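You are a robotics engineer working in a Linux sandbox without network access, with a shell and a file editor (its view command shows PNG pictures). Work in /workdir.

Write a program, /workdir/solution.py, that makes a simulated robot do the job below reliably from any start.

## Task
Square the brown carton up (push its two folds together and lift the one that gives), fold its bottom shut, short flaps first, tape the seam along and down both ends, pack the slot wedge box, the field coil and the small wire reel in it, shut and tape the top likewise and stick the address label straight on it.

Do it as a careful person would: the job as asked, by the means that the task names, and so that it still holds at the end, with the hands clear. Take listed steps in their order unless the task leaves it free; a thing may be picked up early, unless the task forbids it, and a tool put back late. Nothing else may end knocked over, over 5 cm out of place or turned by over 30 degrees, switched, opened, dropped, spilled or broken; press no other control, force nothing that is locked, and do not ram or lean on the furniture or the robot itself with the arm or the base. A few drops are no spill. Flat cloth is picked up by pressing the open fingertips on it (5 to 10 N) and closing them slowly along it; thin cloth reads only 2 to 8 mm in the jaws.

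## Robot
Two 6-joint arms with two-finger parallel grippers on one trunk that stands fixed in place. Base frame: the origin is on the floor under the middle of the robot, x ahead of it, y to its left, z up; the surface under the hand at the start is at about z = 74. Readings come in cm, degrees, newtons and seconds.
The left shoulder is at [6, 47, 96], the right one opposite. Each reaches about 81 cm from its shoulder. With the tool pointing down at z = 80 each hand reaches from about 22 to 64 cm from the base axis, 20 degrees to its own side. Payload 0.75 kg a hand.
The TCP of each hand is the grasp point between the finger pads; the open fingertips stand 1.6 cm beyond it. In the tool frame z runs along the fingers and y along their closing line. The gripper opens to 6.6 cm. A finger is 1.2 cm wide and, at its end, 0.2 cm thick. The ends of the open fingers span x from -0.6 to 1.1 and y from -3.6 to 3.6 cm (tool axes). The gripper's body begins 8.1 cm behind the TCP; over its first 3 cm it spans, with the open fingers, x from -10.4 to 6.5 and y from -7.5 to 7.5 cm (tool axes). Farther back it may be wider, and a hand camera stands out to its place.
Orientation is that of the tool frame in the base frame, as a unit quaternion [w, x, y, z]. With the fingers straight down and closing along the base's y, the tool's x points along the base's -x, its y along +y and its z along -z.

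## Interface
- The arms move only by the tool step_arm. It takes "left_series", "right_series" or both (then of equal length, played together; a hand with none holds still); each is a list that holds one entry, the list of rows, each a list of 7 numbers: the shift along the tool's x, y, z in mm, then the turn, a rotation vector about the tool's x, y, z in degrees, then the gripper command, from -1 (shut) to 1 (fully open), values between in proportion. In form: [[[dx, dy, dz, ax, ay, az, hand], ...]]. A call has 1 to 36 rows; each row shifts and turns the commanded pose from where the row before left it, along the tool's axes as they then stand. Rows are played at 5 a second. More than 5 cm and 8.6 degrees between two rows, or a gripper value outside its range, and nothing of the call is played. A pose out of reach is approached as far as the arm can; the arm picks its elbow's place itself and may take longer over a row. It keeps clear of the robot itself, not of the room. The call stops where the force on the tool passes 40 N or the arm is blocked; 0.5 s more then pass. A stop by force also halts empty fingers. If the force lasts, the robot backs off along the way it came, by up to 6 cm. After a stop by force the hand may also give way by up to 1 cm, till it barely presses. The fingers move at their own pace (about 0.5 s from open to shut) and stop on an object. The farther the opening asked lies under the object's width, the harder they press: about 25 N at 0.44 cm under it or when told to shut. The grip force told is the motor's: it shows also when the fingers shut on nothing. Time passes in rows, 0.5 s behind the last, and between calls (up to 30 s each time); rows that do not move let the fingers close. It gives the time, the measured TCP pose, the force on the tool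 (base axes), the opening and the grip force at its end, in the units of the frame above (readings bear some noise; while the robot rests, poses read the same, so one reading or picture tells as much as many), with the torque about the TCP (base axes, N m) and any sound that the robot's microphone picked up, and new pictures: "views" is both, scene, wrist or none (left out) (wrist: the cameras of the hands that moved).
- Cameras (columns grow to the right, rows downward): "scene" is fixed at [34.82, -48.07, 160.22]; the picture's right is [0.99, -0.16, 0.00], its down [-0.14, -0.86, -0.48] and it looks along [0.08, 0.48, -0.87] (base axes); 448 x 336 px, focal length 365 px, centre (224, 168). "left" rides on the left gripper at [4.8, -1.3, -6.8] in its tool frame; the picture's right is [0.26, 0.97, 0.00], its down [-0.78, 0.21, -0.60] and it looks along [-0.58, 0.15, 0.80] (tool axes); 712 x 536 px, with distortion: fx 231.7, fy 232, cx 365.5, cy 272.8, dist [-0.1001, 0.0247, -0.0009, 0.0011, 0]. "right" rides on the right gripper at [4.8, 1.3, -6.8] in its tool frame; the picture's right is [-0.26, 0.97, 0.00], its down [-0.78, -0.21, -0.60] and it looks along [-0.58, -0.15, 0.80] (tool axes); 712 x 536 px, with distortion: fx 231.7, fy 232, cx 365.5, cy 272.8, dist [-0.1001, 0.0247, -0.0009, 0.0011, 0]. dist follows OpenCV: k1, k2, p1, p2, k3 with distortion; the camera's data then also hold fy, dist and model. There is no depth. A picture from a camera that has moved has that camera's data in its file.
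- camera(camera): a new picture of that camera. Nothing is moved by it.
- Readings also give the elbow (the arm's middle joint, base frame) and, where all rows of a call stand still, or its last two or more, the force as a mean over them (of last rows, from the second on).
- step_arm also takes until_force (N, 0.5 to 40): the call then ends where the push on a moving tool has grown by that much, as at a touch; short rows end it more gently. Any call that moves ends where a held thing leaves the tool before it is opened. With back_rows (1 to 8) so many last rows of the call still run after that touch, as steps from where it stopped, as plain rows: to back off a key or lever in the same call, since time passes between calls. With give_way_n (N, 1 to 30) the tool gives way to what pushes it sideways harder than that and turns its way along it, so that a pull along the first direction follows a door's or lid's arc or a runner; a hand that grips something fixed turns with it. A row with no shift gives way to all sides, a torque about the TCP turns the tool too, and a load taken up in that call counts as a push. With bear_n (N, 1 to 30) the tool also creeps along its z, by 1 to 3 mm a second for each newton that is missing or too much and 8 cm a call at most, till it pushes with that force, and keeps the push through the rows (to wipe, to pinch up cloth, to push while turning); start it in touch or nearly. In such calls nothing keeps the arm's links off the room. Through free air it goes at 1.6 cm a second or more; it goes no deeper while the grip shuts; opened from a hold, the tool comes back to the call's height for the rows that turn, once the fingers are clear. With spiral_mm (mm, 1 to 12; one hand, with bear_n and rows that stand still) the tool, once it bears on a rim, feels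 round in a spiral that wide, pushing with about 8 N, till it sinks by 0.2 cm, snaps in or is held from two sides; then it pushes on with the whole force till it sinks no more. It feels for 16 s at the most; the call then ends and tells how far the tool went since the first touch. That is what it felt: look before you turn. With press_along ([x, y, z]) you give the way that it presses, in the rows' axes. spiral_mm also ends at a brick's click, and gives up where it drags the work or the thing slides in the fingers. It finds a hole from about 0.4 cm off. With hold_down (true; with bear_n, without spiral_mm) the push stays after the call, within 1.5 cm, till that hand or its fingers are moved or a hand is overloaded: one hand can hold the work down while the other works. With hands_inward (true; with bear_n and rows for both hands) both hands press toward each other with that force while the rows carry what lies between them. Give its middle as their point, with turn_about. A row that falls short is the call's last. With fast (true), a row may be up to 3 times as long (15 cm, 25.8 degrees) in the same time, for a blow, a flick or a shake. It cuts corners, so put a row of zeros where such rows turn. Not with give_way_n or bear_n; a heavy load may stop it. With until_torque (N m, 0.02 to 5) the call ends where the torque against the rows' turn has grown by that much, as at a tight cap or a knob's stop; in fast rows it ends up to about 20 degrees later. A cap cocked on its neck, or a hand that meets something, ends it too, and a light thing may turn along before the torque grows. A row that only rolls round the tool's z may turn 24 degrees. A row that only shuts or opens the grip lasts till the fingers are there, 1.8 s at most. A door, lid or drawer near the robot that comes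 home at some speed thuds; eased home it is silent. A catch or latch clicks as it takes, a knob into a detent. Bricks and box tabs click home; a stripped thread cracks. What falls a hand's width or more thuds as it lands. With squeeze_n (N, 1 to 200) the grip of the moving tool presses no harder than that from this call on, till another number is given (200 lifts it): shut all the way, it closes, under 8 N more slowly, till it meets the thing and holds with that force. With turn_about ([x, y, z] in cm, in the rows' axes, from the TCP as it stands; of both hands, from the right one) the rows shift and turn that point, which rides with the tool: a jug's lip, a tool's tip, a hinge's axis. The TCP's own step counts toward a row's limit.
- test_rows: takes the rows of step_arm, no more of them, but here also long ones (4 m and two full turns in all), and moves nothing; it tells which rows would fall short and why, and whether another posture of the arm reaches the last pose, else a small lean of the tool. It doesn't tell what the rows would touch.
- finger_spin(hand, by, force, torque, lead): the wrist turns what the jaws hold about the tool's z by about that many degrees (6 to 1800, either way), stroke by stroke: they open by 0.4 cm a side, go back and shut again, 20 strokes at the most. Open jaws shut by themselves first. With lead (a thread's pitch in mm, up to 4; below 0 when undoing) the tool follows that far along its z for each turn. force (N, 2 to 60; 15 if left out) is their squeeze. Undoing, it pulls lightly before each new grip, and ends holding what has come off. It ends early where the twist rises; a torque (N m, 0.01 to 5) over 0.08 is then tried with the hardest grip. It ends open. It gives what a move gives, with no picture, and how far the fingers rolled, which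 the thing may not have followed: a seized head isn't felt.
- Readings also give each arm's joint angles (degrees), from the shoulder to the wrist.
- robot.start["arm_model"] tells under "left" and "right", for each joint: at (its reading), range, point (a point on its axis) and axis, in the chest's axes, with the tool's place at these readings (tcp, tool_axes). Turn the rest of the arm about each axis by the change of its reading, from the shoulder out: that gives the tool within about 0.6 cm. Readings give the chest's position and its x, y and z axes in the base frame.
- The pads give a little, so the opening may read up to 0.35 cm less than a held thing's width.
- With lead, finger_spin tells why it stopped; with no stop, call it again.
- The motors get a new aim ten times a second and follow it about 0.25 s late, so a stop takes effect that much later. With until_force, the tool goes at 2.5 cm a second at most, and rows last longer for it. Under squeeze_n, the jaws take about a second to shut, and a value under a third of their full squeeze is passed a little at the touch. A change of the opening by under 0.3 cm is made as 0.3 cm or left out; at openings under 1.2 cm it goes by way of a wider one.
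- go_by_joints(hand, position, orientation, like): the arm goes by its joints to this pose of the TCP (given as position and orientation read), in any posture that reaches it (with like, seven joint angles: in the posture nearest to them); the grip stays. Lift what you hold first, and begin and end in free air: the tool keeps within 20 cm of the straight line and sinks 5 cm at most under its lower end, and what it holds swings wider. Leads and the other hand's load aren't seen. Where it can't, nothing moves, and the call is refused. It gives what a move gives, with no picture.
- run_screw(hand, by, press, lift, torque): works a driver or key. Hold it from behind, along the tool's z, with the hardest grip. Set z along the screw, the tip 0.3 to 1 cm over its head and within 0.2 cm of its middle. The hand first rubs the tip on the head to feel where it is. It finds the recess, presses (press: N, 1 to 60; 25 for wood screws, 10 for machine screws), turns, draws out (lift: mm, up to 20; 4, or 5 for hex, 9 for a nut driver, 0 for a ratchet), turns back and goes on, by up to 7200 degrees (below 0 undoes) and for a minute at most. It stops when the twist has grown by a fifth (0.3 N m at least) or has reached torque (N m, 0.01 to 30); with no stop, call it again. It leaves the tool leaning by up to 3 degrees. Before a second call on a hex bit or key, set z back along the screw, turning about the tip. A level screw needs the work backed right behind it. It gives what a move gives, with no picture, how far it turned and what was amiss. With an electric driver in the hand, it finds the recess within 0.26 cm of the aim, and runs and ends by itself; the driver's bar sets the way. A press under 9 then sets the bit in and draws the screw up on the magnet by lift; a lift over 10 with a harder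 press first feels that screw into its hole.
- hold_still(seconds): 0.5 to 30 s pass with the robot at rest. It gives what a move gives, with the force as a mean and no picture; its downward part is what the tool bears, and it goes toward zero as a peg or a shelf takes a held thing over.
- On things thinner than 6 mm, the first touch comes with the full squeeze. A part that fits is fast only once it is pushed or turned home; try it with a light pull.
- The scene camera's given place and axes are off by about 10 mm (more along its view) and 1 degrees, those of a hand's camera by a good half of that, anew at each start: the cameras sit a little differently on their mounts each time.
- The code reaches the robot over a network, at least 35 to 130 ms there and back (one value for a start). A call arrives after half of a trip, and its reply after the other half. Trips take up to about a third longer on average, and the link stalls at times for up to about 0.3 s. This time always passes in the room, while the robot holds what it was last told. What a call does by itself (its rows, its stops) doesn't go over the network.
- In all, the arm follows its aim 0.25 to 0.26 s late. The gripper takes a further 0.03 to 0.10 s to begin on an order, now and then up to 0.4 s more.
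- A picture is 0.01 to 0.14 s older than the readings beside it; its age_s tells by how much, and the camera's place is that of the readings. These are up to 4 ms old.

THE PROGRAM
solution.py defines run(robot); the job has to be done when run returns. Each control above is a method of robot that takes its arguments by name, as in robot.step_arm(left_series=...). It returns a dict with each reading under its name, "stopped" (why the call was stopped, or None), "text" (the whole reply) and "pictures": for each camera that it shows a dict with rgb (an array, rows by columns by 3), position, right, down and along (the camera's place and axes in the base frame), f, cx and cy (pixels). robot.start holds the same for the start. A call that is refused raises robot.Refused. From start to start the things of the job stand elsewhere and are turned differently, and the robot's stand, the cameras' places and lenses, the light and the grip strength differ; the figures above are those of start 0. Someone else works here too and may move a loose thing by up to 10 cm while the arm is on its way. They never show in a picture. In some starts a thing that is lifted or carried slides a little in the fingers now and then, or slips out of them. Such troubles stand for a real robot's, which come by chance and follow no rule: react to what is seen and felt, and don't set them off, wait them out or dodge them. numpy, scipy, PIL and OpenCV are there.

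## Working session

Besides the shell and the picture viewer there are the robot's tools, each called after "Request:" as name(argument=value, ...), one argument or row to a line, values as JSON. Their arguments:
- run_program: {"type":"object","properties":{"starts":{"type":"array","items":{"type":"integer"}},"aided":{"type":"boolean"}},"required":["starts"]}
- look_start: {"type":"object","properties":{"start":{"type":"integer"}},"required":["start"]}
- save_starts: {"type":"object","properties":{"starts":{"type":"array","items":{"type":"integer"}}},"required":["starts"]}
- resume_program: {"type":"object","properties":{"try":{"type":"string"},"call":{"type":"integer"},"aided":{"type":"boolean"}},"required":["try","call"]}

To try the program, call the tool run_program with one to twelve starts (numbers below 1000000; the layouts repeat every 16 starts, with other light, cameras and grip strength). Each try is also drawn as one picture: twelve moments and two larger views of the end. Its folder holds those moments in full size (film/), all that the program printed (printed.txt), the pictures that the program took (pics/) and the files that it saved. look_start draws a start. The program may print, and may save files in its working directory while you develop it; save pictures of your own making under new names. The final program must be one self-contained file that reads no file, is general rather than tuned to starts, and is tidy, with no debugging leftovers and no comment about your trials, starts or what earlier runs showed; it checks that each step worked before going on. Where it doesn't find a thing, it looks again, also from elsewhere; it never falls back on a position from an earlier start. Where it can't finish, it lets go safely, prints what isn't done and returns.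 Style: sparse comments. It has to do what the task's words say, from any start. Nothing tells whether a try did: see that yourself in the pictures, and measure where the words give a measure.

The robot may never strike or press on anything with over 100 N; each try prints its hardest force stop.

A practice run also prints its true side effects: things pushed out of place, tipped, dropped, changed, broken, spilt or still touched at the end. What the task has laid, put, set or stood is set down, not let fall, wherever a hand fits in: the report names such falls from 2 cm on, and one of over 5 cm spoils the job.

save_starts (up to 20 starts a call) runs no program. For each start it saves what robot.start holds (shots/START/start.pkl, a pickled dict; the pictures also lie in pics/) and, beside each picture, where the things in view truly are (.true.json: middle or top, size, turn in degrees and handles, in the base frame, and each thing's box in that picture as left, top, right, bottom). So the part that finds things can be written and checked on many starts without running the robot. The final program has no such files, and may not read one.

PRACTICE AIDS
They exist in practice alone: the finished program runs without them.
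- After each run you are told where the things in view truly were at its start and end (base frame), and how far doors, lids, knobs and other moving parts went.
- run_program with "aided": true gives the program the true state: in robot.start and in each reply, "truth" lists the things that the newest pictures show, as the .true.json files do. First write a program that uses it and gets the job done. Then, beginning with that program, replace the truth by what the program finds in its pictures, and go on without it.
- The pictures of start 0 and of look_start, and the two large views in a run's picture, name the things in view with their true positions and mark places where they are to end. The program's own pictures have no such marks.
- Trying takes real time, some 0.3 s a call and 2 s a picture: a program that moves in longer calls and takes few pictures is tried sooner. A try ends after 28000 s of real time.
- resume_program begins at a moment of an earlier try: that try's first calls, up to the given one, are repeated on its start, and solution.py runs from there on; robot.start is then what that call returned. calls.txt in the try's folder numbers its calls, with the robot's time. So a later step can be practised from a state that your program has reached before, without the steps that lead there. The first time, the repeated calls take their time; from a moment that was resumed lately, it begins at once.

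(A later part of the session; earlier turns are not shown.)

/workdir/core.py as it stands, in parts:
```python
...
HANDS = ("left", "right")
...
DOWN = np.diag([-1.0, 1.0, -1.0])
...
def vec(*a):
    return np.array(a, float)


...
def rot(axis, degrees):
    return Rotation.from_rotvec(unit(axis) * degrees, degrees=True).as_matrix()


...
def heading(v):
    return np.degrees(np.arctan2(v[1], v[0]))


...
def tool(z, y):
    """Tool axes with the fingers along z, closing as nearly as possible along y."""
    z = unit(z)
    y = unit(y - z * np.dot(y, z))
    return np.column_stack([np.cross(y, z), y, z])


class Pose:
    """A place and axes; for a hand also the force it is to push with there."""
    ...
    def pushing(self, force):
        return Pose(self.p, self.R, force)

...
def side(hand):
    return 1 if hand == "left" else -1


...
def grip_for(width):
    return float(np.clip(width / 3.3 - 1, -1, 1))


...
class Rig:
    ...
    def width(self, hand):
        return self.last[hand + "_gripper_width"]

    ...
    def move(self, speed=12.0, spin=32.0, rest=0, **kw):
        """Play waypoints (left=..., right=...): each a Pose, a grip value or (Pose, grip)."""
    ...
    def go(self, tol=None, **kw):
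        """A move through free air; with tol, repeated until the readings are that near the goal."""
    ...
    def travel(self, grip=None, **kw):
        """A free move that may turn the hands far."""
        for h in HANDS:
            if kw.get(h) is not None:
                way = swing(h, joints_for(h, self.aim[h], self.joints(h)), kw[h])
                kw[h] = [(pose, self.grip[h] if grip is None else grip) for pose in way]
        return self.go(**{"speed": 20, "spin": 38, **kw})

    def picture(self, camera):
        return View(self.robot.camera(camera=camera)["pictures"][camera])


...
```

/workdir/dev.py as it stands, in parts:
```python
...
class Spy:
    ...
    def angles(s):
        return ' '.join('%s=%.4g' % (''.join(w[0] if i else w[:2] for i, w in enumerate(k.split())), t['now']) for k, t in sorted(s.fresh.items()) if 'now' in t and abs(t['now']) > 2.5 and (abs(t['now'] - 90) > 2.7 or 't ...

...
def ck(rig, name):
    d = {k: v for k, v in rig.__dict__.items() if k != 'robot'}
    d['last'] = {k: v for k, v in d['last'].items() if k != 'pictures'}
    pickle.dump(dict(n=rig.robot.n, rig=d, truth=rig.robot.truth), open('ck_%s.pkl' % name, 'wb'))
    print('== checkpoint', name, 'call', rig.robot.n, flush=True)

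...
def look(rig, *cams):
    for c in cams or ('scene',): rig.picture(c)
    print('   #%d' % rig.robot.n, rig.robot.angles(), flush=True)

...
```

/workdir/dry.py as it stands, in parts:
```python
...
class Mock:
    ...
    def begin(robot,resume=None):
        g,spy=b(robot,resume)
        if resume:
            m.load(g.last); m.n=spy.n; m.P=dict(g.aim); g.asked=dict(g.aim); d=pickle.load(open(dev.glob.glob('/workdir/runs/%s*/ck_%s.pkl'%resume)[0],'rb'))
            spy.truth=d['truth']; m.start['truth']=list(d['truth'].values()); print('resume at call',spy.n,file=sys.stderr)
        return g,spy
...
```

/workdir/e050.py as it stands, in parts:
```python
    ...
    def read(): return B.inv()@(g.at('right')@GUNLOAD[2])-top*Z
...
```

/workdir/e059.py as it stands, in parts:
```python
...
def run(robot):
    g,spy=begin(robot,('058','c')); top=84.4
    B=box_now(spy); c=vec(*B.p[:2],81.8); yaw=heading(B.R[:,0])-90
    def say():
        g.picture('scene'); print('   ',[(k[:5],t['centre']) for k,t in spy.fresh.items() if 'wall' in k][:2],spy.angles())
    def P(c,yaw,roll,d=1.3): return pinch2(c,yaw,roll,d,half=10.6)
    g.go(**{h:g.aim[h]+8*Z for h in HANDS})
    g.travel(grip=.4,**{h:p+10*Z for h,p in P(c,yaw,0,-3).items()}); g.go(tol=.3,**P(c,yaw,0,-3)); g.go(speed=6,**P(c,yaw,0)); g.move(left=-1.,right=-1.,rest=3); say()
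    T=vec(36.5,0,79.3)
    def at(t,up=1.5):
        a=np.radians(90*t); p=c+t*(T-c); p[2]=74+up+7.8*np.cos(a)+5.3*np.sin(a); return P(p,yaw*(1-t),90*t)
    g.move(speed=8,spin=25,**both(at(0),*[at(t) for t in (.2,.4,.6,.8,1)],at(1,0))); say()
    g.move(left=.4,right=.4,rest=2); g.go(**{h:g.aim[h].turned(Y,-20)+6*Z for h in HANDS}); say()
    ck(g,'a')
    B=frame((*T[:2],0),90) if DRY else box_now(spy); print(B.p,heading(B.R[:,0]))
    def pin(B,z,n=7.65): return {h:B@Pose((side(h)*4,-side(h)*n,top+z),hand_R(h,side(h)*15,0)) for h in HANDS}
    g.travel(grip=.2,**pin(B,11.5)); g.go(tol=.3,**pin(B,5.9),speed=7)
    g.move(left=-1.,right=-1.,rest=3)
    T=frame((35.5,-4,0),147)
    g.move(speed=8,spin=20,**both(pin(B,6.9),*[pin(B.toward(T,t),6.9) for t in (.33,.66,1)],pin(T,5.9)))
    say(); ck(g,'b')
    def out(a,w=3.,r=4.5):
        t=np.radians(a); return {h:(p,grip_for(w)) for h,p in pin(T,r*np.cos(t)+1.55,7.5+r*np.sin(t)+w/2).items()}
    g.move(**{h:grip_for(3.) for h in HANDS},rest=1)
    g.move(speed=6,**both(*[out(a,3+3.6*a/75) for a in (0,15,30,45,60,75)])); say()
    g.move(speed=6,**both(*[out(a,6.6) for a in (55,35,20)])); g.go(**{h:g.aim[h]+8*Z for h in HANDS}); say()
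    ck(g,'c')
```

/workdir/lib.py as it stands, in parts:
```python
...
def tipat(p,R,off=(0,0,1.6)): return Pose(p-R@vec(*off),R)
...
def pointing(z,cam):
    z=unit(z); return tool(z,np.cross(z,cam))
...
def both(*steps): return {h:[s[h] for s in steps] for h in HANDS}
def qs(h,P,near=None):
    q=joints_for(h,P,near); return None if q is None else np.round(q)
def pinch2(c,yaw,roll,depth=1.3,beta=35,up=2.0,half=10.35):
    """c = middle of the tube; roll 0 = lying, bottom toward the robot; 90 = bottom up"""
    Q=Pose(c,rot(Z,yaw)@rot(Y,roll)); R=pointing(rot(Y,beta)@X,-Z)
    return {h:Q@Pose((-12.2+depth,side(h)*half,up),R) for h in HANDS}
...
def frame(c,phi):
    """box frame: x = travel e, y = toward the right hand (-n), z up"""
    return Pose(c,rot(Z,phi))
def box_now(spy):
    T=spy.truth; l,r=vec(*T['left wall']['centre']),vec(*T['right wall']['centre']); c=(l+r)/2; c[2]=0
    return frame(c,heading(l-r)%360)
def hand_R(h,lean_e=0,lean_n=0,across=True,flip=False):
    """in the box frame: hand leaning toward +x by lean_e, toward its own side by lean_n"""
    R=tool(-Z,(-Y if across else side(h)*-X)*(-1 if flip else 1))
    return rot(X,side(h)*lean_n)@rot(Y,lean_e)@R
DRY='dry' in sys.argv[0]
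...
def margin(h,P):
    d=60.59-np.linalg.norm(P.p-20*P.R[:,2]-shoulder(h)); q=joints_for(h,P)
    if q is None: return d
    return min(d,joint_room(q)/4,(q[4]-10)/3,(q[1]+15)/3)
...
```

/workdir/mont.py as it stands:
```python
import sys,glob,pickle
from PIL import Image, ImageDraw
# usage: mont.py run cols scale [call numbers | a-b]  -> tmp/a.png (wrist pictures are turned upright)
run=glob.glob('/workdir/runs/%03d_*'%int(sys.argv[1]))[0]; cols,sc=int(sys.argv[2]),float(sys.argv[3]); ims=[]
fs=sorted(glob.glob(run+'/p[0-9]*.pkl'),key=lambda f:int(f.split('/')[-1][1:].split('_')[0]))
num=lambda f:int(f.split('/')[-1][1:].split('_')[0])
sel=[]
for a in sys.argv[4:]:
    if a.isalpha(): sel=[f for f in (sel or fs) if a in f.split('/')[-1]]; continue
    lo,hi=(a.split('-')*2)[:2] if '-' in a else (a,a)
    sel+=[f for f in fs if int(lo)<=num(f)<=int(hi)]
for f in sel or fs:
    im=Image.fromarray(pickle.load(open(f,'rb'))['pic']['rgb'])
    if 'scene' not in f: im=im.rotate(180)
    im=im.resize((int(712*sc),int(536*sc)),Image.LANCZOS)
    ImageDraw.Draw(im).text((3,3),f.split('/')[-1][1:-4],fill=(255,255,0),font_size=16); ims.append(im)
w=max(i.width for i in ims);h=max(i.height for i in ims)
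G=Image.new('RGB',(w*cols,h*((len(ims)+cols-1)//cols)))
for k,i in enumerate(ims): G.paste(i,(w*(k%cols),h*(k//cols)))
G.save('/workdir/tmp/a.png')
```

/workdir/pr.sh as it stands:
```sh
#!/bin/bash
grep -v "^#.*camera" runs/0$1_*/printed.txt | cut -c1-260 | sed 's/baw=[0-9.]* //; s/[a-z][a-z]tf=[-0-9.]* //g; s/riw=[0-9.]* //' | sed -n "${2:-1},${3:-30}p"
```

Request:
resume_program(
  try="059_start8",
  call=230,
  aided=true,
)

```text
start 8: the program ran to its end; ended at 312 s after 36 calls; force stops 0; side effects: none; picture: runs/060_start8/film.png
truly, at the start (base frame, cm): brown carton middle [46.4, 6.7, 74.2], turned -86.0 degrees; slot wedge box middle [42.7, 32.4, 76.1], turned -86.0 degrees; brown carton inside top [42.0, 6.4, 81.8], turned -86.0 degrees; field coil middle [51.3, 37.8, 76.2], turned -86.0 degrees; small wire reel middle [52.0, 28.0, 76.5], turned -86.0 degrees; address label middle [35.3, -33.2, 81.5], turned -82.0 degrees; packing board middle [47.5, 32.7, 74.3], turned -86.0 degrees; brown carton back bottom flap middle [38.6, -8.8, 75.1], turned to 0.0 degrees (shut 90.0, open 0.0); brown carton back wall middle [47.5, -8.2, 75.1], turned to 178.0 degrees (shut 90.0, open 0.0); brown carton front bottom flap middle [37.6, 6.1, 74.2], turned to 0.0 degrees (shut 90.0, open 0.0); brown carton left bottom flap middle [37.8, 9.2, 74.8], turned to 0.0 degrees (shut 90.0, open 0.0); brown carton left wall middle [46.2, 9.8, 74.8], turned to 2.0 degrees (shut 90.0, open 0.0); label feeder middle [38.6, -32.7, 77.7], turned -82.0 degrees; brown carton back top flap middle [56.4, -7.6, 75.1], turned to 0.0 degrees (shut 90.0, open 0.0); brown carton left top flap middle [54.7, 10.4, 74.8], turned to 0.0 degrees (shut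 90.0, open 0.0); brown carton front top flap middle [55.3, 7.4, 74.2], turned to 0.0 degrees (shut 90.0, open 0.0)
truly, at the end (base frame, cm): brown carton middle [41.1, 2.3, 79.2], turned -36.0 degrees; slot wedge box middle [44.6, 35.0, 76.1], turned -96.0 degrees; field coil middle [54.0, 38.8, 76.2], turned -96.0 degrees; small wire reel middle [53.0, 29.1, 76.5], turned -97.0 degrees; address label middle [35.3, -33.2, 81.5], turned -82.0 degrees; brown carton front top flap middle [39.5, 0.1, 87.0], turned to 45.5 degrees (shut 90.0, open 0.0); brown carton back top flap middle [34.0, -8.1, 87.0], turned to 45.7 degrees (shut 90.0, open 0.0); brown carton left top flap middle [31.3, 0.1, 83.9], turned to 90.2 degrees (shut 90.0, open 0.0); brown carton right top flap middle [42.3, -8.2, 83.8], turned to 91.0 degrees (shut 90.0, open 0.0); brown carton back wall middle [32.4, -10.4, 79.2], turned to 91.5 degrees (shut 90.0, open 0.0); brown carton left wall middle [28.1, 2.2, 79.2], turned to 88.5 degrees (shut 90.0, open 0.0); brown carton front bottom flap middle [38.9, -0.8, 74.2], turned to 90.3 degrees (shut 90.0, open 0.0); brown carton right bottom flap middle [42.3, -8.2, 74.6], turned to 90.0 degrees (shut 90.0, open 0.0); label feeder middle [38.6, -32.7, 77.7], turned -82.0 degrees; packing board middle [49.4, 34.6, 74.3], turned -97.0 degrees; blue tape gun middle [56.4, -39.2, 76.9], turned 89.0 degrees
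truly, parts that move: brown carton back bottom flap turns from 90 (shut) to 0 (open) degrees: 0 at the start, 0 to 90.1 on the way, 90 at the end; brown carton back wall turns from 90 (shut) to 0 (open) degrees: 178 at the start, 91.5 to 178 on the way, 91.5 at the end; brown carton front bottom flap turns from 90 (shut) to 0 (open) degrees: 0 at the start, 0 to 90.4 on the way, 90.3 at the end; brown carton left bottom flap turns from 90 (shut) to 0 (open) degrees: 0 at the start, 0 to 90 on the way, 90 at the end; brown carton left wall turns from 90 (shut) to 0 (open) degrees: 2 at the start, 2 to 88.5 on the way, 88.5 at the end; brown carton back top flap turns from 90 (shut) to 0 (open) degrees: 0 at the start, -1.9 to 90.4 on the way, 45.7 at the end; brown carton left top flap turns from 90 (shut) to 0 (open) degrees: 0 at the start, -1.5 to 170.7 on the way, 90.2 at the end; brown carton front top flap turns from 90 (shut) to 0 (open) degrees: 0 at the start, -1.9 to 90.4 on the way, 45.5 at the end
| R[44.4 -8.8 85.4] F[4 0 8] w6.6
   #243 letf=89.6 ritf=97.3 | carton [41.7 2.4 79.2] yaw -34 tilt 90
#244 mv t=293.4 | L[30.1 1.0 82.8] F[2 -2 6] w6.6 | R[44.2 -8.5 82.5] F[3 3 6] w6.6
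   #245 letf=118.6 ritf=121.4 | carton [41.7 2.4 79.2] yaw -34 tilt 90
#246 mv t=294.5 | L[29.6 1.5 82.3] F[8 -15 -1] w4.0 | R[44.7 -9.0 82.4] F[-10 -10 3] w3.9
#247 mv t=296.1 | L[29.0 1.9 82.3] F[-0 -1 -0] w2.3 | R[45.5 -9.6 82.4] F[1 -0 1] w2.1 stopped in row 2 (right hand): the held thing left the tool; the commanded pose is now the measured one
#248 mv t=297.5 | L[28.6 2.0 82.2] F[2 -2 1] w0.9 | R[46.0 -10.3 82.5] F[1 3 4] w1.3 stopped in row 2 (right hand): the held thing left the tool; the commanded pose is now the measured one
   #249 letf=166.1 ritf=165.5 | carton [41.7 2.2 79.2] yaw -35 tilt 90
#250 mv t=298.7 | L[30.2 1.3 82.3] F[-7 13 2] w6.6 | R[44.1 -8.8 82.6] F[15 14 -3] w6.6
#251 mv t=300.3 | L[30.2 1.3 93.8] F[2 -1 -5] w6.6 | R[44.2 -8.8 94.3] F[2 2 -6] w6.6
   #252 letf=90.2 ritf=91.1 | carton [41.6 2.4 79.2] yaw -36 tilt 90
== checkpoint b call 252
[37.3 -4.   0. ] 144.52466797179
#253 mv t=303.3 | L[43.9 5.5 96.0] F[-15 11 -3] w6.6 | R[30.6 -13.2 96.2] F[7 8 0] w6.6
#254 mv t=304.6 | L[43.4 4.7 90.7] F[-4 3 2] w6.6 | R[31.1 -12.9 90.7] F[1 1 5] w6.6
#255 mv t=305.8 | L[43.0 2.9 90.7] F[-8 16 1] w6.6 | R[33.0 -10.0 90.5] F[-10 -15 1] w6.6
   #256 batf=17.3 frtf=11.4 letf=90.2 ritf=91 | carton [42.0 2.6 79.2] yaw -36 tilt 90
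      [0.7 1.9 -0.1] [-0.1 -0.3 0.1]
#257 mv t=306.8 | L[42.4 1.5 90.0] F[-4 15 5] w6.6 | R[34.1 -8.3 89.4] F[-8 -13 4] w6.6
   #258 batf=43.8 frtf=32.8 letf=90.2 ritf=91 | carton [42.0 2.5 79.2] yaw -36 tilt 90
      [0.9 2.4 -0.3] [-0.1 -0.3 0.2]
#259 mv t=307.8 | L[41.4 0.2 88.2] F[8 2 11] w6.5 | R[35.0 -7.1 87.6] F[-11 -14 6] w6.6
   #260 batf=74.4 frtf=64 letf=90.1 ritf=91 | carton [41.9 2.6 79.2] yaw -36 tilt 90
      [0.9 2.2 -0.3] [-0.1 -0.3 0.3]
#261 mv t=308.8 | L[41.3 -0.1 86.7] F[9 1 23] w6.6 | R[35.5 -6.5 86.4] F[-9 -16 27] w6.6
   #262 batf=90.4 frtf=90.4 letf=90.9 ritf=91.1 | carton [41.9 2.6 79.2] yaw -36 tilt 90
      [1.0 2.5 -1.2] [-0.0 -0.1 -0.9]
#263 mv t=310.5 | L[41.4 1.6 91.0] F[2 -3 -6] w6.6 | R[33.2 -9.4 91.3] F[7 10 -4] w6.6
   #264 batf=45.7 frtf=45.5 letf=90.2 ritf=91 | carton [41.1 2.3 79.2] yaw -36 tilt 90
#265 mv t=311.8 | L[41.4 6.7 94.9] F[15 -12 -1] w6.6 | R[33.5 -14.4 95.5] F[7 9 -3] w6.6
   #266 batf=45.7 frtf=45.5 letf=90.2 ritf=91 | carton [41.1 2.3 79.2] yaw -36 tilt 90
== checkpoint c call 266
```

```bash
cd /workdir; cp exp.py e060.py
cat > exp.py <<'EOF'
from lib import *
def run(robot):
    g,spy=begin(robot,('059','a')); top=84.4
    def say():
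        g.picture('scene'); print('   ',spy.angles(),[(k[:5],t['centre'],t['tilt']) for k,t in spy.fresh.items() if k[:2] in('sl','fi','sm')])
    B=box_now(spy); print(B.p,heading(B.R[:,0]))
    def S(n,z,F=0): return {h:(B@tipat(vec(side(h)*4,-side(h)*n,top+z),hand_R(h,side(h)*15,0))).pushing(B.R@vec(0,-side(h)*F,0)) for h in HANDS}
    g.travel(grip=-1.,**S(3.5,10)); g.go(tol=.4,**S(3.5,4.5)); g.move(speed=6,**both(S(7,4.5),S(10.6,4,3))); say()
    g.go(**both(S(6,4.8),S(6,11))); g.travel(right=Pose((35,-22,100),DOWN)); say()
    ck(g,'a')
    if not DRY: B=box_now(spy)
    print(B.p,heading(B.R[:,0]))
    T=dict(spy.truth); print([T[k] for k in ('slot wedge box','field coil','small wire reel')])
    for name,e,s,off,turn in (('slot wedge box',-3.2,1,1.5,0),('field coil',3,1,0,0),('small wire reel',3,-1,0,0)):
        t=T[name]; c=vec(*t['centre']); hgt=t['size'][2]; cam=rot(Z,t['yaw']+180+turn)@X
        R=pointing(rot(np.cross(Z,cam),25)@-Z,cam)
        P=tipat(c-off*cam+Z*(hgt/2-1.8),R)
        g.travel(left=P+16*Z,grip=1.); g.go(left=P+4*Z,tol=.4); look(g,'left'); g.go(left=P,speed=6); g.move(left=-1.,rest=3); g.go(left=P+20*Z); w=g.width('left')
        Rb=rot(Y,-12*np.sign(e))@rot(X,-25*s)@tool(-Z,s*X)
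        Q=B@tipat(vec(e,-3*s,74.8+hgt-1.8+.5),Rb)
        g.travel(left=Q+20*Z); g.go(left=Q+17*Z,tol=.4); look(g,'left')
        g.move(left=Q+7*Z,speed=8); say(); g.move(left=Q,speed=6); say(); look(g,'left')
        g.move(left=grip_for(w+1.2),rest=2); g.go(left=Q+20*Z); say()
    ck(g,'b')
EOF
python3 dry.py 8
```

```text
resume at call 223
Traceback (most recent call last):
  File "/workdir/dry.py", line 56, in <module>
    with contextlib.redirect_stdout(io.StringIO() if len(sys.argv)<3 else sys.stdout): exp.run(m)
                                                                                       ~~~~~~~^^^
  File "/workdir/exp.py", line 8, in run
    g.travel(grip=-1.,**S(3.5,10)); g.go(tol=.4,**S(3.5,4.5)); g.move(speed=6,**both(S(7,4.5),S(10.6,4,3))); say()
                                                               ~~~~~~^^^^^^^^^^^^^^^^^^^^^^^^^^^^^^^^^^^^^^
  File "/workdir/core.py", line 236, in move
    rows = {h: self.compensate(h, steps[h] + [now[h]] * rest) for h in ways}
               ~~~~~~~~~~~~~~~^^^^^^^^^^^^^^^^^^^^^^^^^^^^^^^
  File "/workdir/core.py", line 251, in compensate
    raise Failed(f"the {hand} hand cannot reach {np.round(pose.p)}")
core.Failed: the left hand cannot reach [48.  0. 90.]
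```

```bash
cd /workdir; python3 - <<EOF
from lib import *
top=84.4
for cx,cy,phi in ((36,2,90),(36,5,90),(34,2,100),(36,2,100),(36,4,100),(34,2,110),(36,3,110),(35,0,120),(36,2,120),(35.5,-4,147),(35.5,0,147)):
    B=frame((cx,cy,0),phi)
    S={h:(B@tipat(vec(side(h)*4,-side(h)*10.6,top+4),hand_R(h,side(h)*15,0))) for h in HANDS}
    Q=[B@tipat(vec(e,-3*s,76.5+dz),rot(Y,-12*np.sign(e))@rot(X,-25*s)@tool(-Z,s*X)) for e,s in ((-3.2,1),(3,1),(3,-1)) for dz in (0,18)]
    U=pinch2(vec(cx,cy,80.8),phi-90,90,half=10.6,beta=32)
    print(cx,cy,phi,'spread',[round(margin(h,S[h]),1) for h in HANDS],'pack',[round(float(margin('left',q)),1) for q in Q],'upright',[round(float(margin(h,U[h])),1) for h in HANDS])
EOF
```

```text
36 2 90 spread [np.float64(5.1), 6.4] pack [6.1, 7.4, 5.4, 5.8, 1.4, -0.6] upright [4.4, 1.9]
36 5 90 spread [np.float64(7.0), 5.8] pack [7.2, 9.9, 6.5, 8.3, 3.1, 1.7] upright [5.7, -0.1]
34 2 100 spread [np.float64(9.0), 9.5] pack [6.1, 7.4, 5.3, 5.6, 2.9, 1.4] upright [7.9, 0.5]
36 2 100 spread [np.float64(7.5), 10.1] pack [5.7, 6.5, 4.9, 4.8, 2.1, 0.2] upright [7.2, -0.9]
36 4 100 spread [np.float64(8.8), 9.6] pack [6.5, 8.2, 5.7, 6.5, 3.1, 1.7] upright [7.5, -2.2]
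34 2 110 spread [10.5, np.float64(11.2)] pack [5.7, 6.4, 4.8, 4.6, 3.5, 2.2] upright [9.9, -2.1]
36 3 110 spread [10.1, 12.0] pack [5.7, 6.4, 4.8, 4.6, 3.2, 1.8] upright [9.4, -4.2]
35 0 120 spread [10.6, np.float64(10.9)] pack [4.1, 3.3, 3.0, 1.4, 2.7, 1.1] upright [10.7, -3.8]
36 2 120 spread [10.9, np.float64(12.1)] pack [4.8, 4.6, 3.8, 2.7, 3.3, 2.0] upright [10.9, -5.9]
35.5 -4 147 spread [11.2, np.float64(11.7)] pack [-0.6, -3.1, -2.3, -4.7, 2.3, 0.5] upright [11.8, -6.4]
35.5 0 147 spread [np.float64(11.5), 11.3] pack [2.2, 0.4, 0.7, -1.2, 4.3, 3.6] upright [10.9, -9.3]
```

```bash
cd /workdir; python3 - <<EOF
s=open('exp.py').read(); u=open('e059.py').read()
up=u[u.index("    B=box_now(spy); c="):u.index("    ck(g,'a')")]
up=up[:up.index("    def say")]+up[up.index("    def P("):]
up=up.replace("vec(36.5,0,79.3)","vec(35,4,79.3)").replace("yaw*(1-t)","yaw+t*(7-yaw)").replace("half=10.6","half=10.6,beta=32").replace("P(c,yaw,0,-3)","P(c,yaw,0,-2.5)")
s=s.replace("('059','a')","('058','c')").replace("    B=box_now(spy); print(B.p,heading(B.R[:,0]))\n",up+"    ck(g,'u'); B=frame((35,4,0),97) if DRY else box_now(spy); print(B.p,heading(B.R[:,0]))\n",1)
open('exp.py','w').write(s)
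EOF
python3 dry.py 8
```

```text
resume at call 212
Traceback (most recent call last):
  File "/workdir/dry.py", line 56, in <module>
    with contextlib.redirect_stdout(io.StringIO() if len(sys.argv)<3 else sys.stdout): exp.run(m)
                                                                                       ~~~~~~~^^^
  File "/workdir/exp.py", line 13, in run
    g.move(speed=8,spin=25,**both(at(0),*[at(t) for t in (.2,.4,.6,.8,1)],at(1,0))); say()
    ~~~~~~^^^^^^^^^^^^^^^^^^^^^^^^^^^^^^^^^^^^^^^^^^^^^^^^^^^^^^^^^^^^^^^^^^^^^^^^^
  File "/workdir/core.py", line 236, in move
    rows = {h: self.compensate(h, steps[h] + [now[h]] * rest) for h in ways}
               ~~~~~~~~~~~~~~~^^^^^^^^^^^^^^^^^^^^^^^^^^^^^^^
  File "/workdir/core.py", line 251, in compensate
    raise Failed(f"the {hand} hand cannot reach {np.round(pose.p)}")
core.Failed: the right hand cannot reach [38. -6. 92.]
```

```bash
cd /workdir; sed -i 's/vec(35,4,79.3)/vec(34,2,79.3)/; s/(7-yaw)/(4-yaw)/; s/frame((35,4,0),97)/frame((34,2,0),94)/' exp.py; python3 dry.py 8
```

```text
resume at call 212
Traceback (most recent call last):
  File "/workdir/dry.py", line 56, in <module>
    with contextlib.redirect_stdout(io.StringIO() if len(sys.argv)<3 else sys.stdout): exp.run(m)
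                                                                                       ~~~~~~~^^^
  File "/workdir/exp.py", line 30, in run
    g.travel(left=Q+20*Z); g.go(left=Q+17*Z,tol=.4); look(g,'left')
    ~~~~~~~~^^^^^^^^^^^^^
  File "/workdir/core.py", line 301, in travel
    way = swing(h, joints_for(h, self.aim[h], self.joints(h)), kw[h])
  File "/workdir/core.py", line 150, in swing
    raise Failed(f"the {hand} hand cannot reach {np.round(goal.p)}")
core.Failed: the left hand cannot reach [31.  5. 99.]
```

```bash
cd /workdir; python3 - <<EOF
from lib import *
B=frame((34,2,0),94)
for e,s in ((3,-1),(-3,-1),(0,-1)):
  for dz in (0,10,17,20):
    Q=B@tipat(vec(e,-3*s,77.3+dz),rot(Y,-12*np.sign(e))@rot(X,-25*s)@tool(-Z,s*X)); print(e,dz,qs('left',Q),round(margin('left',Q),1))
EOF
```

```text
3 0 [  53.   59.   51.   15.   94. -122.] 2.8
3 10 [  53.   52.   45.   15.  106. -119.] 2.6
3 17 [  53.   52.   32.   17.  119. -115.] 1.0
3 20 None 0.0
-3 0 [  52.   54.   60.   28.   73. -137.] 3.9
-3 10 [  52.   46.   55.   27.   84. -131.] 4.4
-3 17 [  52.   44.   45.   27.   95. -125.] 2.7
-3 20 [  52.   45.   38.   28.  100. -123.] 1.7
0 0 [  53.   56.   55.   21.   83. -129.] 3.5
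0 10 [  53.   49.   50.   21.   95. -124.] 3.4
0 17 [  53.   48.   38.   22.  107. -119.] 1.7
0 20 [  53.   50.   29.   23.  114. -116.] 0.7
```

```bash
cd /workdir; sed -i "s/('slot wedge box',-3.2,1,1.5,0),('field coil',3,1,0,0),('small wire reel',3,-1,0,0)/('slot wedge box',3.2,1,1.5,0),('field coil',-3,1,0,0),('small wire reel',-3,-1,0,0)/; s/Q+20\*Z/Q+18*Z/g" exp.py; python3 dry.py 8
```

```text
dry ok: calls 281 rows 384resume at call 212
```

Request:
resume_program(
  try="058_start8",
  call=212,
  aided=true,
)

```text
start 8: the program crashed; ended at 338 s after 60 calls; force stops 0; side effects: pk reel is still touched; picture: runs/061_start8/film.png
truly, at the start (base frame, cm): brown carton middle [46.4, 6.7, 74.2], turned -86.0 degrees; slot wedge box middle [42.7, 32.4, 76.1], turned -86.0 degrees; brown carton inside top [42.0, 6.4, 81.8], turned -86.0 degrees; field coil middle [51.3, 37.8, 76.2], turned -86.0 degrees; small wire reel middle [52.0, 28.0, 76.5], turned -86.0 degrees; address label middle [35.3, -33.2, 81.5], turned -82.0 degrees; packing board middle [47.5, 32.7, 74.3], turned -86.0 degrees; brown carton back bottom flap middle [38.6, -8.8, 75.1], turned to 0.0 degrees (shut 90.0, open 0.0); brown carton back wall middle [47.5, -8.2, 75.1], turned to 178.0 degrees (shut 90.0, open 0.0); brown carton front bottom flap middle [37.6, 6.1, 74.2], turned to 0.0 degrees (shut 90.0, open 0.0); brown carton left bottom flap middle [37.8, 9.2, 74.8], turned to 0.0 degrees (shut 90.0, open 0.0); brown carton left wall middle [46.2, 9.8, 74.8], turned to 2.0 degrees (shut 90.0, open 0.0); label feeder middle [38.6, -32.7, 77.7], turned -82.0 degrees; brown carton back top flap middle [56.4, -7.6, 75.1], turned to 0.0 degrees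 (shut 90.0, open 0.0); brown carton left top flap middle [54.7, 10.4, 74.8], turned to 0.0 degrees (shut 90.0, open 0.0); brown carton front top flap middle [55.3, 7.4, 74.2], turned to 0.0 degrees (shut 90.0, open 0.0)
truly, at the end (base frame, cm): brown carton middle [40.8, -1.8, 79.2], turned -105.0 degrees; slot wedge box middle [35.3, 2.3, 76.2], turned -19.0 degrees; brown carton inside top [33.4, 0.2, 74.8], turned -105.0 degrees; field coil middle [35.0, -4.1, 76.3], turned -18.0 degrees; small wire reel middle [53.0, 29.6, 95.9], turned -93.0 degrees; address label middle [35.3, -33.2, 81.5], turned -82.0 degrees; brown carton right top flap middle [30.4, -10.7, 87.7], turned to -5.6 degrees (shut 90.0, open 0.0); packing board middle [49.4, 34.6, 74.3], turned -97.0 degrees; brown carton front top flap middle [41.2, -2.0, 88.1], turned to -6.4 degrees (shut 90.0, open 0.0); brown carton right wall middle [30.5, -10.3, 79.2], turned to 88.5 degrees (shut 90.0, open 0.0); label feeder middle [38.6, -32.7, 77.7], turned -82.0 degrees; brown carton left top flap middle [36.2, 10.4, 87.7], turned to -1.4 degrees (shut 90.0, open 0.0); brown carton back top flap middle [25.3, 2.0, 88.1], turned to -8.8 degrees (shut 90.0, open 0.0); brown carton right bottom flap middle [31.4, -6.6, 74.6], turned to 90.0 degrees (shut 90.0, open 0.0); brown carton left wall middle [36.2, 10.3, 79.2], turned to 88.5 degrees (shut 90.0, open 0.0); brown carton back wall middle [25.9, 1.9, 79.2], turned to 91.5 degrees (shut 90.0, open 0.0)
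truly, parts that move: brown carton back bottom flap turns from 90 (shut) to 0 (open) degrees: 0 at the start, 0 to 90.1 on the way, 90.1 at the end; brown carton back wall turns from 90 (shut) to 0 (open) degrees: 178 at the start, 91.5 to 178 on the way, 91.5 at the end; brown carton front bottom flap turns from 90 (shut) to 0 (open) degrees: 0 at the start, 0 to 90.4 on the way, 90.3 at the end; brown carton left bottom flap turns from 90 (shut) to 0 (open) degrees: 0 at the start, 0 to 90.7 on the way, 90 at the end; brown carton left wall turns from 90 (shut) to 0 (open) degrees: 2 at the start, 2 to 88.5 on the way, 88.5 at the end; brown carton back top flap turns from 90 (shut) to 0 (open) degrees: 0 at the start, -25.2 to 1.3 on the way, -8.8 at the end; brown carton left top flap turns from 90 (shut) to 0 (open) degrees: 0 at the start, -1.5 to 2.8 on the way, -1.4 at the end; brown carton front top flap turns from 90 (shut) to 0 (open) degrees: 0 at the start, -20.8 to 1 on the way, -6.4 at the end
2, 76.2], 8), ('field', [54.0, 38.8, 76.2], 0), ('small', [53.0, 29.1, 76.5], 0)]
#249 mv t=307.4 | L[54.1 40.1 93.8] F[-14 -1 -2] w6.6
#250 mv t=309.4 | L[53.8 39.2 81.3] F[-6 0 2] w6.6
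#251 mv t=310.1 | L[54.2 39.4 81.6] F[-13 -1 3] w6.6
   #252 batf=-8.8 frtf=-6.4 ritf=-5.6 | carton [40.8 -1.8 79.2] yaw -105 tilt 90
#253 mv t=311.6 | L[54.0 39.5 77.3] F[1 -1 4] w6.6
#254 mv t=312.9 | L[54.1 39.5 77.3] F[10 0 5] w4.2
#255 mv t=315.3 | L[54.2 39.7 97.0] F[3 -1 -8] w4.2
#256 mv t=319.3 | L[34.6 -3.5 96.4] F[-6 14 -4] w4.2
#257 mv t=320.1 | L[34.9 -3.1 95.0] F[1 -2 2] w4.2
   #258 batf=-8.8 frtf=-6.4 ritf=-5.6 | carton [40.8 -1.8 79.2] yaw -105 tilt 90
#259 mv t=322.1 | L[34.9 -3.2 85.2] F[0 -2 3] w4.2
    batf=-8.8 frtf=-6.4 ritf=-5.6 | carton [40.8 -1.8 79.2] yaw -105 tilt 90 [('slot ', [35.3, 2.2, 76.2], 8), ('field', [35.1, -3.9, 84.7], 9), ('small', [53.0, 29.1, 76.5], 0)]
#261 mv t=323.9 | L[35.0 -3.1 78.3] F[0 -2 2] w4.2
    batf=-8.8 frtf=-6.4 ritf=-5.6 | carton [40.8 -1.8 79.2] yaw -105 tilt 90 [('slot ', [35.3, 2.2, 76.2], 8), ('field', [35.0, -4.0, 77.8], 9), ('small', [53.0, 29.1, 76.5], 0)]
   #263 batf=-8.8 frtf=-6.4 ritf=-5.6 | carton [40.8 -1.8 79.2] yaw -105 tilt 90
#264 mv t=325.2 | L[35.0 -3.2 78.3] F[-1 -1 3] w5.4
#265 mv t=327.4 | L[35.0 -3.3 96.2] F[-0 -2 -7] w5.4
    batf=-8.8 frtf=-6.4 ritf=-5.6 | carton [40.8 -1.8 79.2] yaw -105 tilt 90 [('slot ', [35.3, 2.3, 76.2], 8), ('field', [35.0, -4.1, 76.3], 0), ('small', [53.0, 29.1, 76.5], 0)]
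#267 mv t=331.2 | L[53.2 30.0 94.2] F[-14 3 -2] w6.6
#268 mv t=333.1 | L[52.9 29.7 81.9] F[-4 0 3] w6.6
   #269 batf=-8.8 frtf=-6.4 ritf=-5.6 | carton [40.8 -1.8 79.2] yaw -105 tilt 90
#270 mv t=334.5 | L[53.0 29.7 78.1] F[-10 2 3] w6.6
#271 mv t=335.9 | L[53.1 29.7 78.1] F[-11 1 4] w4.7
#272 mv t=338.3 | L[53.2 29.9 97.7] F[4 -1 -9] w4.7
Traceback (most recent call last):
  File "/workdir/exp.py", line 30, in run
    g.travel(left=Q+18*Z); g.go(left=Q+17*Z,tol=.4); look(g,'left')
    ~~~~~~~~^^^^^^^^^^^^^
  File "/workdir/core.py", line 301, in travel
    way = swing(h, joints_for(h, self.aim[h], self.joints(h)), kw[h])
  File "/workdir/core.py", line 150, in swing
    raise Failed(f"the {hand} hand cannot reach {np.round(goal.p)}")
core.Failed: the left hand cannot reach [30. -2. 97.]
```

```bash
cd /workdir; ./pr.sh 61 1 44 | cut -c1-330 | sed 's/\[(.slot.*\], 0)\]$//'; python3 mont.py 61 4 .45 227-248 258 263
```

```text
#213 mv t=246.1 | L[45.0 17.5 102.3] F[2 -1 -6] w0.0 | R[45.2 -16.1 102.2] F[2 1 -6] w0.0
#214 mv t=251.5 | L[27.6 10.4 94.0] F[1 -11 -4] w4.6 | R[29.3 -10.6 93.9] F[2 11 -3] w4.6
#215 mv t=253.1 | L[27.8 10.5 84.6] F[-1 -1 4] w4.6 | R[29.5 -10.8 84.0] F[-2 -1 5] w4.6 left hand out of reach, approached as far as the arm can: row 5 (row 5: the arm would meet the robot's body; short by 0.6 cm and 0.0 degrees)
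#216 mv t=254.4 | L[31.7 10.7 83.7] F[-3 7 5] w4.6 | R[33.2 -10.3 83.9] F[-3 -8 4] w4.6
#217 mv t=255.8 | L[31.8 10.5 83.7] F[-1 6 4] w0.2 | R[33.2 -10.2 83.8] F[-2 -7 4] w0.0
     | carton [42.8 -1.6 89.7] yaw -88 tilt 179 pe gun [56.4 -39.2 76.9] yaw 89 tilt 0 
#219 mv t=261.0 | L[35.3 12.8 90.4] F[2 -1 9] w0.2 | R[36.5 -8.2 90.6] F[4 4 9] w0.0
    | carton [40.2 2.8 79.2] yaw -90 tilt 90 
#221 mv t=262.6 | L[35.2 12.9 89.8] F[-5 4 2] w4.7 | R[36.5 -8.2 90.4] F[-2 -0 6] w4.6
#222 mv t=264.0 | L[35.3 12.6 96.2] F[12 -12 0] w4.7 | R[36.7 -8.2 95.9] F[16 16 2] w4.7
    | carton [41.2 -0.3 79.2] yaw -96 tilt 90 [('field', [54.0, 38.8, 76.2], 0), ('small', [53.0, 29.1, 76.5], 0)]
== checkpoint u call 223
[33.5  0.2  0. ] 84.36931724236474
#224 mv t=269.5 | L[37.4 4.2 96.2] F[-9 12 -1] w0.0 | R[29.6 -3.9 95.8] F[9 15 -0] w0.0
#225 mv t=270.7 | L[37.4 4.3 90.5] F[1 -1 4] w0.0 | R[29.4 -3.6 90.9] F[1 1 5] w0.0
#226 mv t=271.5 | R[29.6 -3.8 90.5] F[0 2 5] w0.0
#227 mv t=273.6 | L[43.0 2.4 90.1] F[-15 7 2] w0.0 | R[23.4 -3.3 89.9] F[12 13 -1] w0.0
    | carton [40.7 -2.1 79.2] yaw -105 tilt 90 [('field', [54.0, 38.8, 76.2], 0), ('small', [53.0, 29.1, 76.5], 0)]
#229 mv t=275.2 | L[39.6 4.0 96.5] F[2 -1 -6] w0.0 | R[27.3 -3.7 96.5] F[2 1 -6] w0.0
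#230 mv t=280.6 | R[35.0 -22.0 100.1] F[10 8 1] w0.0
    | carton [40.8 -1.8 79.2] yaw -105 tilt 90 [('field', [54.0, 38.8, 76.2], 0), ('small', [53.0, 29.1, 76.5], 0)]
== checkpoint a call 231
[33.4  0.   0. ] 74.5332852069497
[{'name': 'slot wedge box', 'centre': [44.6, 35.0, 76.1], 'size': [8.5, 4.2, 3.0], 'yaw': -96.0, 'tilt': 0, 'foot_top_z': [74.6, 77.6]}, {'name': 'field coil', 'centre': [54.0, 38.8, 76.2], 'size': [5.2, 4.2, 3.2], 'yaw': -96.0, 'tilt': 0, 'foot_top_z': [74.6,
#232 mv t=283.6 | L[44.6 34.4 93.3] F[12 -2 -2] w6.6
#233 mv t=285.4 | L[44.5 34.2 81.3] F[2 1 3] w6.6
   #234 | carton [40.8 -1.8 79.2] yaw -105 tilt 90
#235 mv t=286.8 | L[44.4 34.1 77.1] F[-2 1 5] w6.6
#236 mv t=288.2 | L[44.4 34.1 77.1] F[-4 1 3] w4.1
#237 mv t=290.6 | L[44.5 34.3 97.3] F[2 -1 -7] w4.1
#238 mv t=294.7 | L[36.4 2.0 96.1] F[-7 14 -3] w4.1
#239 mv t=295.5 | L[36.4 2.3 94.8] F[2 -2 3] w4.1
   #240 | carton [40.8 -1.8 79.2] yaw -105 tilt 90
#241 mv t=297.5 | L[36.2 2.1 85.0] F[1 -2 3] w4.1
    | carton [40.8 -1.8 79.2] yaw -105 tilt 90 
#243 mv t=299.3 | L[36.3 2.3 77.7] F[-2 3 3] w4.1
    | carton [40.8 -1.8 79.2] yaw -105 tilt 90 
   #245 | carton [40.8 -1.8 79.2] yaw -105 tilt 90
#246 mv t=300.6 | L[36.3 2.3 77.6] F[-3 7 3] w5.3
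#247 mv t=302.8 | L[36.4 2.0 95.6] F[1 -2 -6] w5.3
    | carton [40.8 -1.8 79.2] yaw -105 tilt 90 
#249 mv t=307.4 | L[54.1 40.1 93.8] F[-14 -1 -2] w6.6
#250 mv t=309.4 | L[53.8 39.2 81.3] F[-6 0 2] w6.6
#251 mv t=310.1 | L[54.2 39.4 81.6] F[-13 -1 3] w6.6
```

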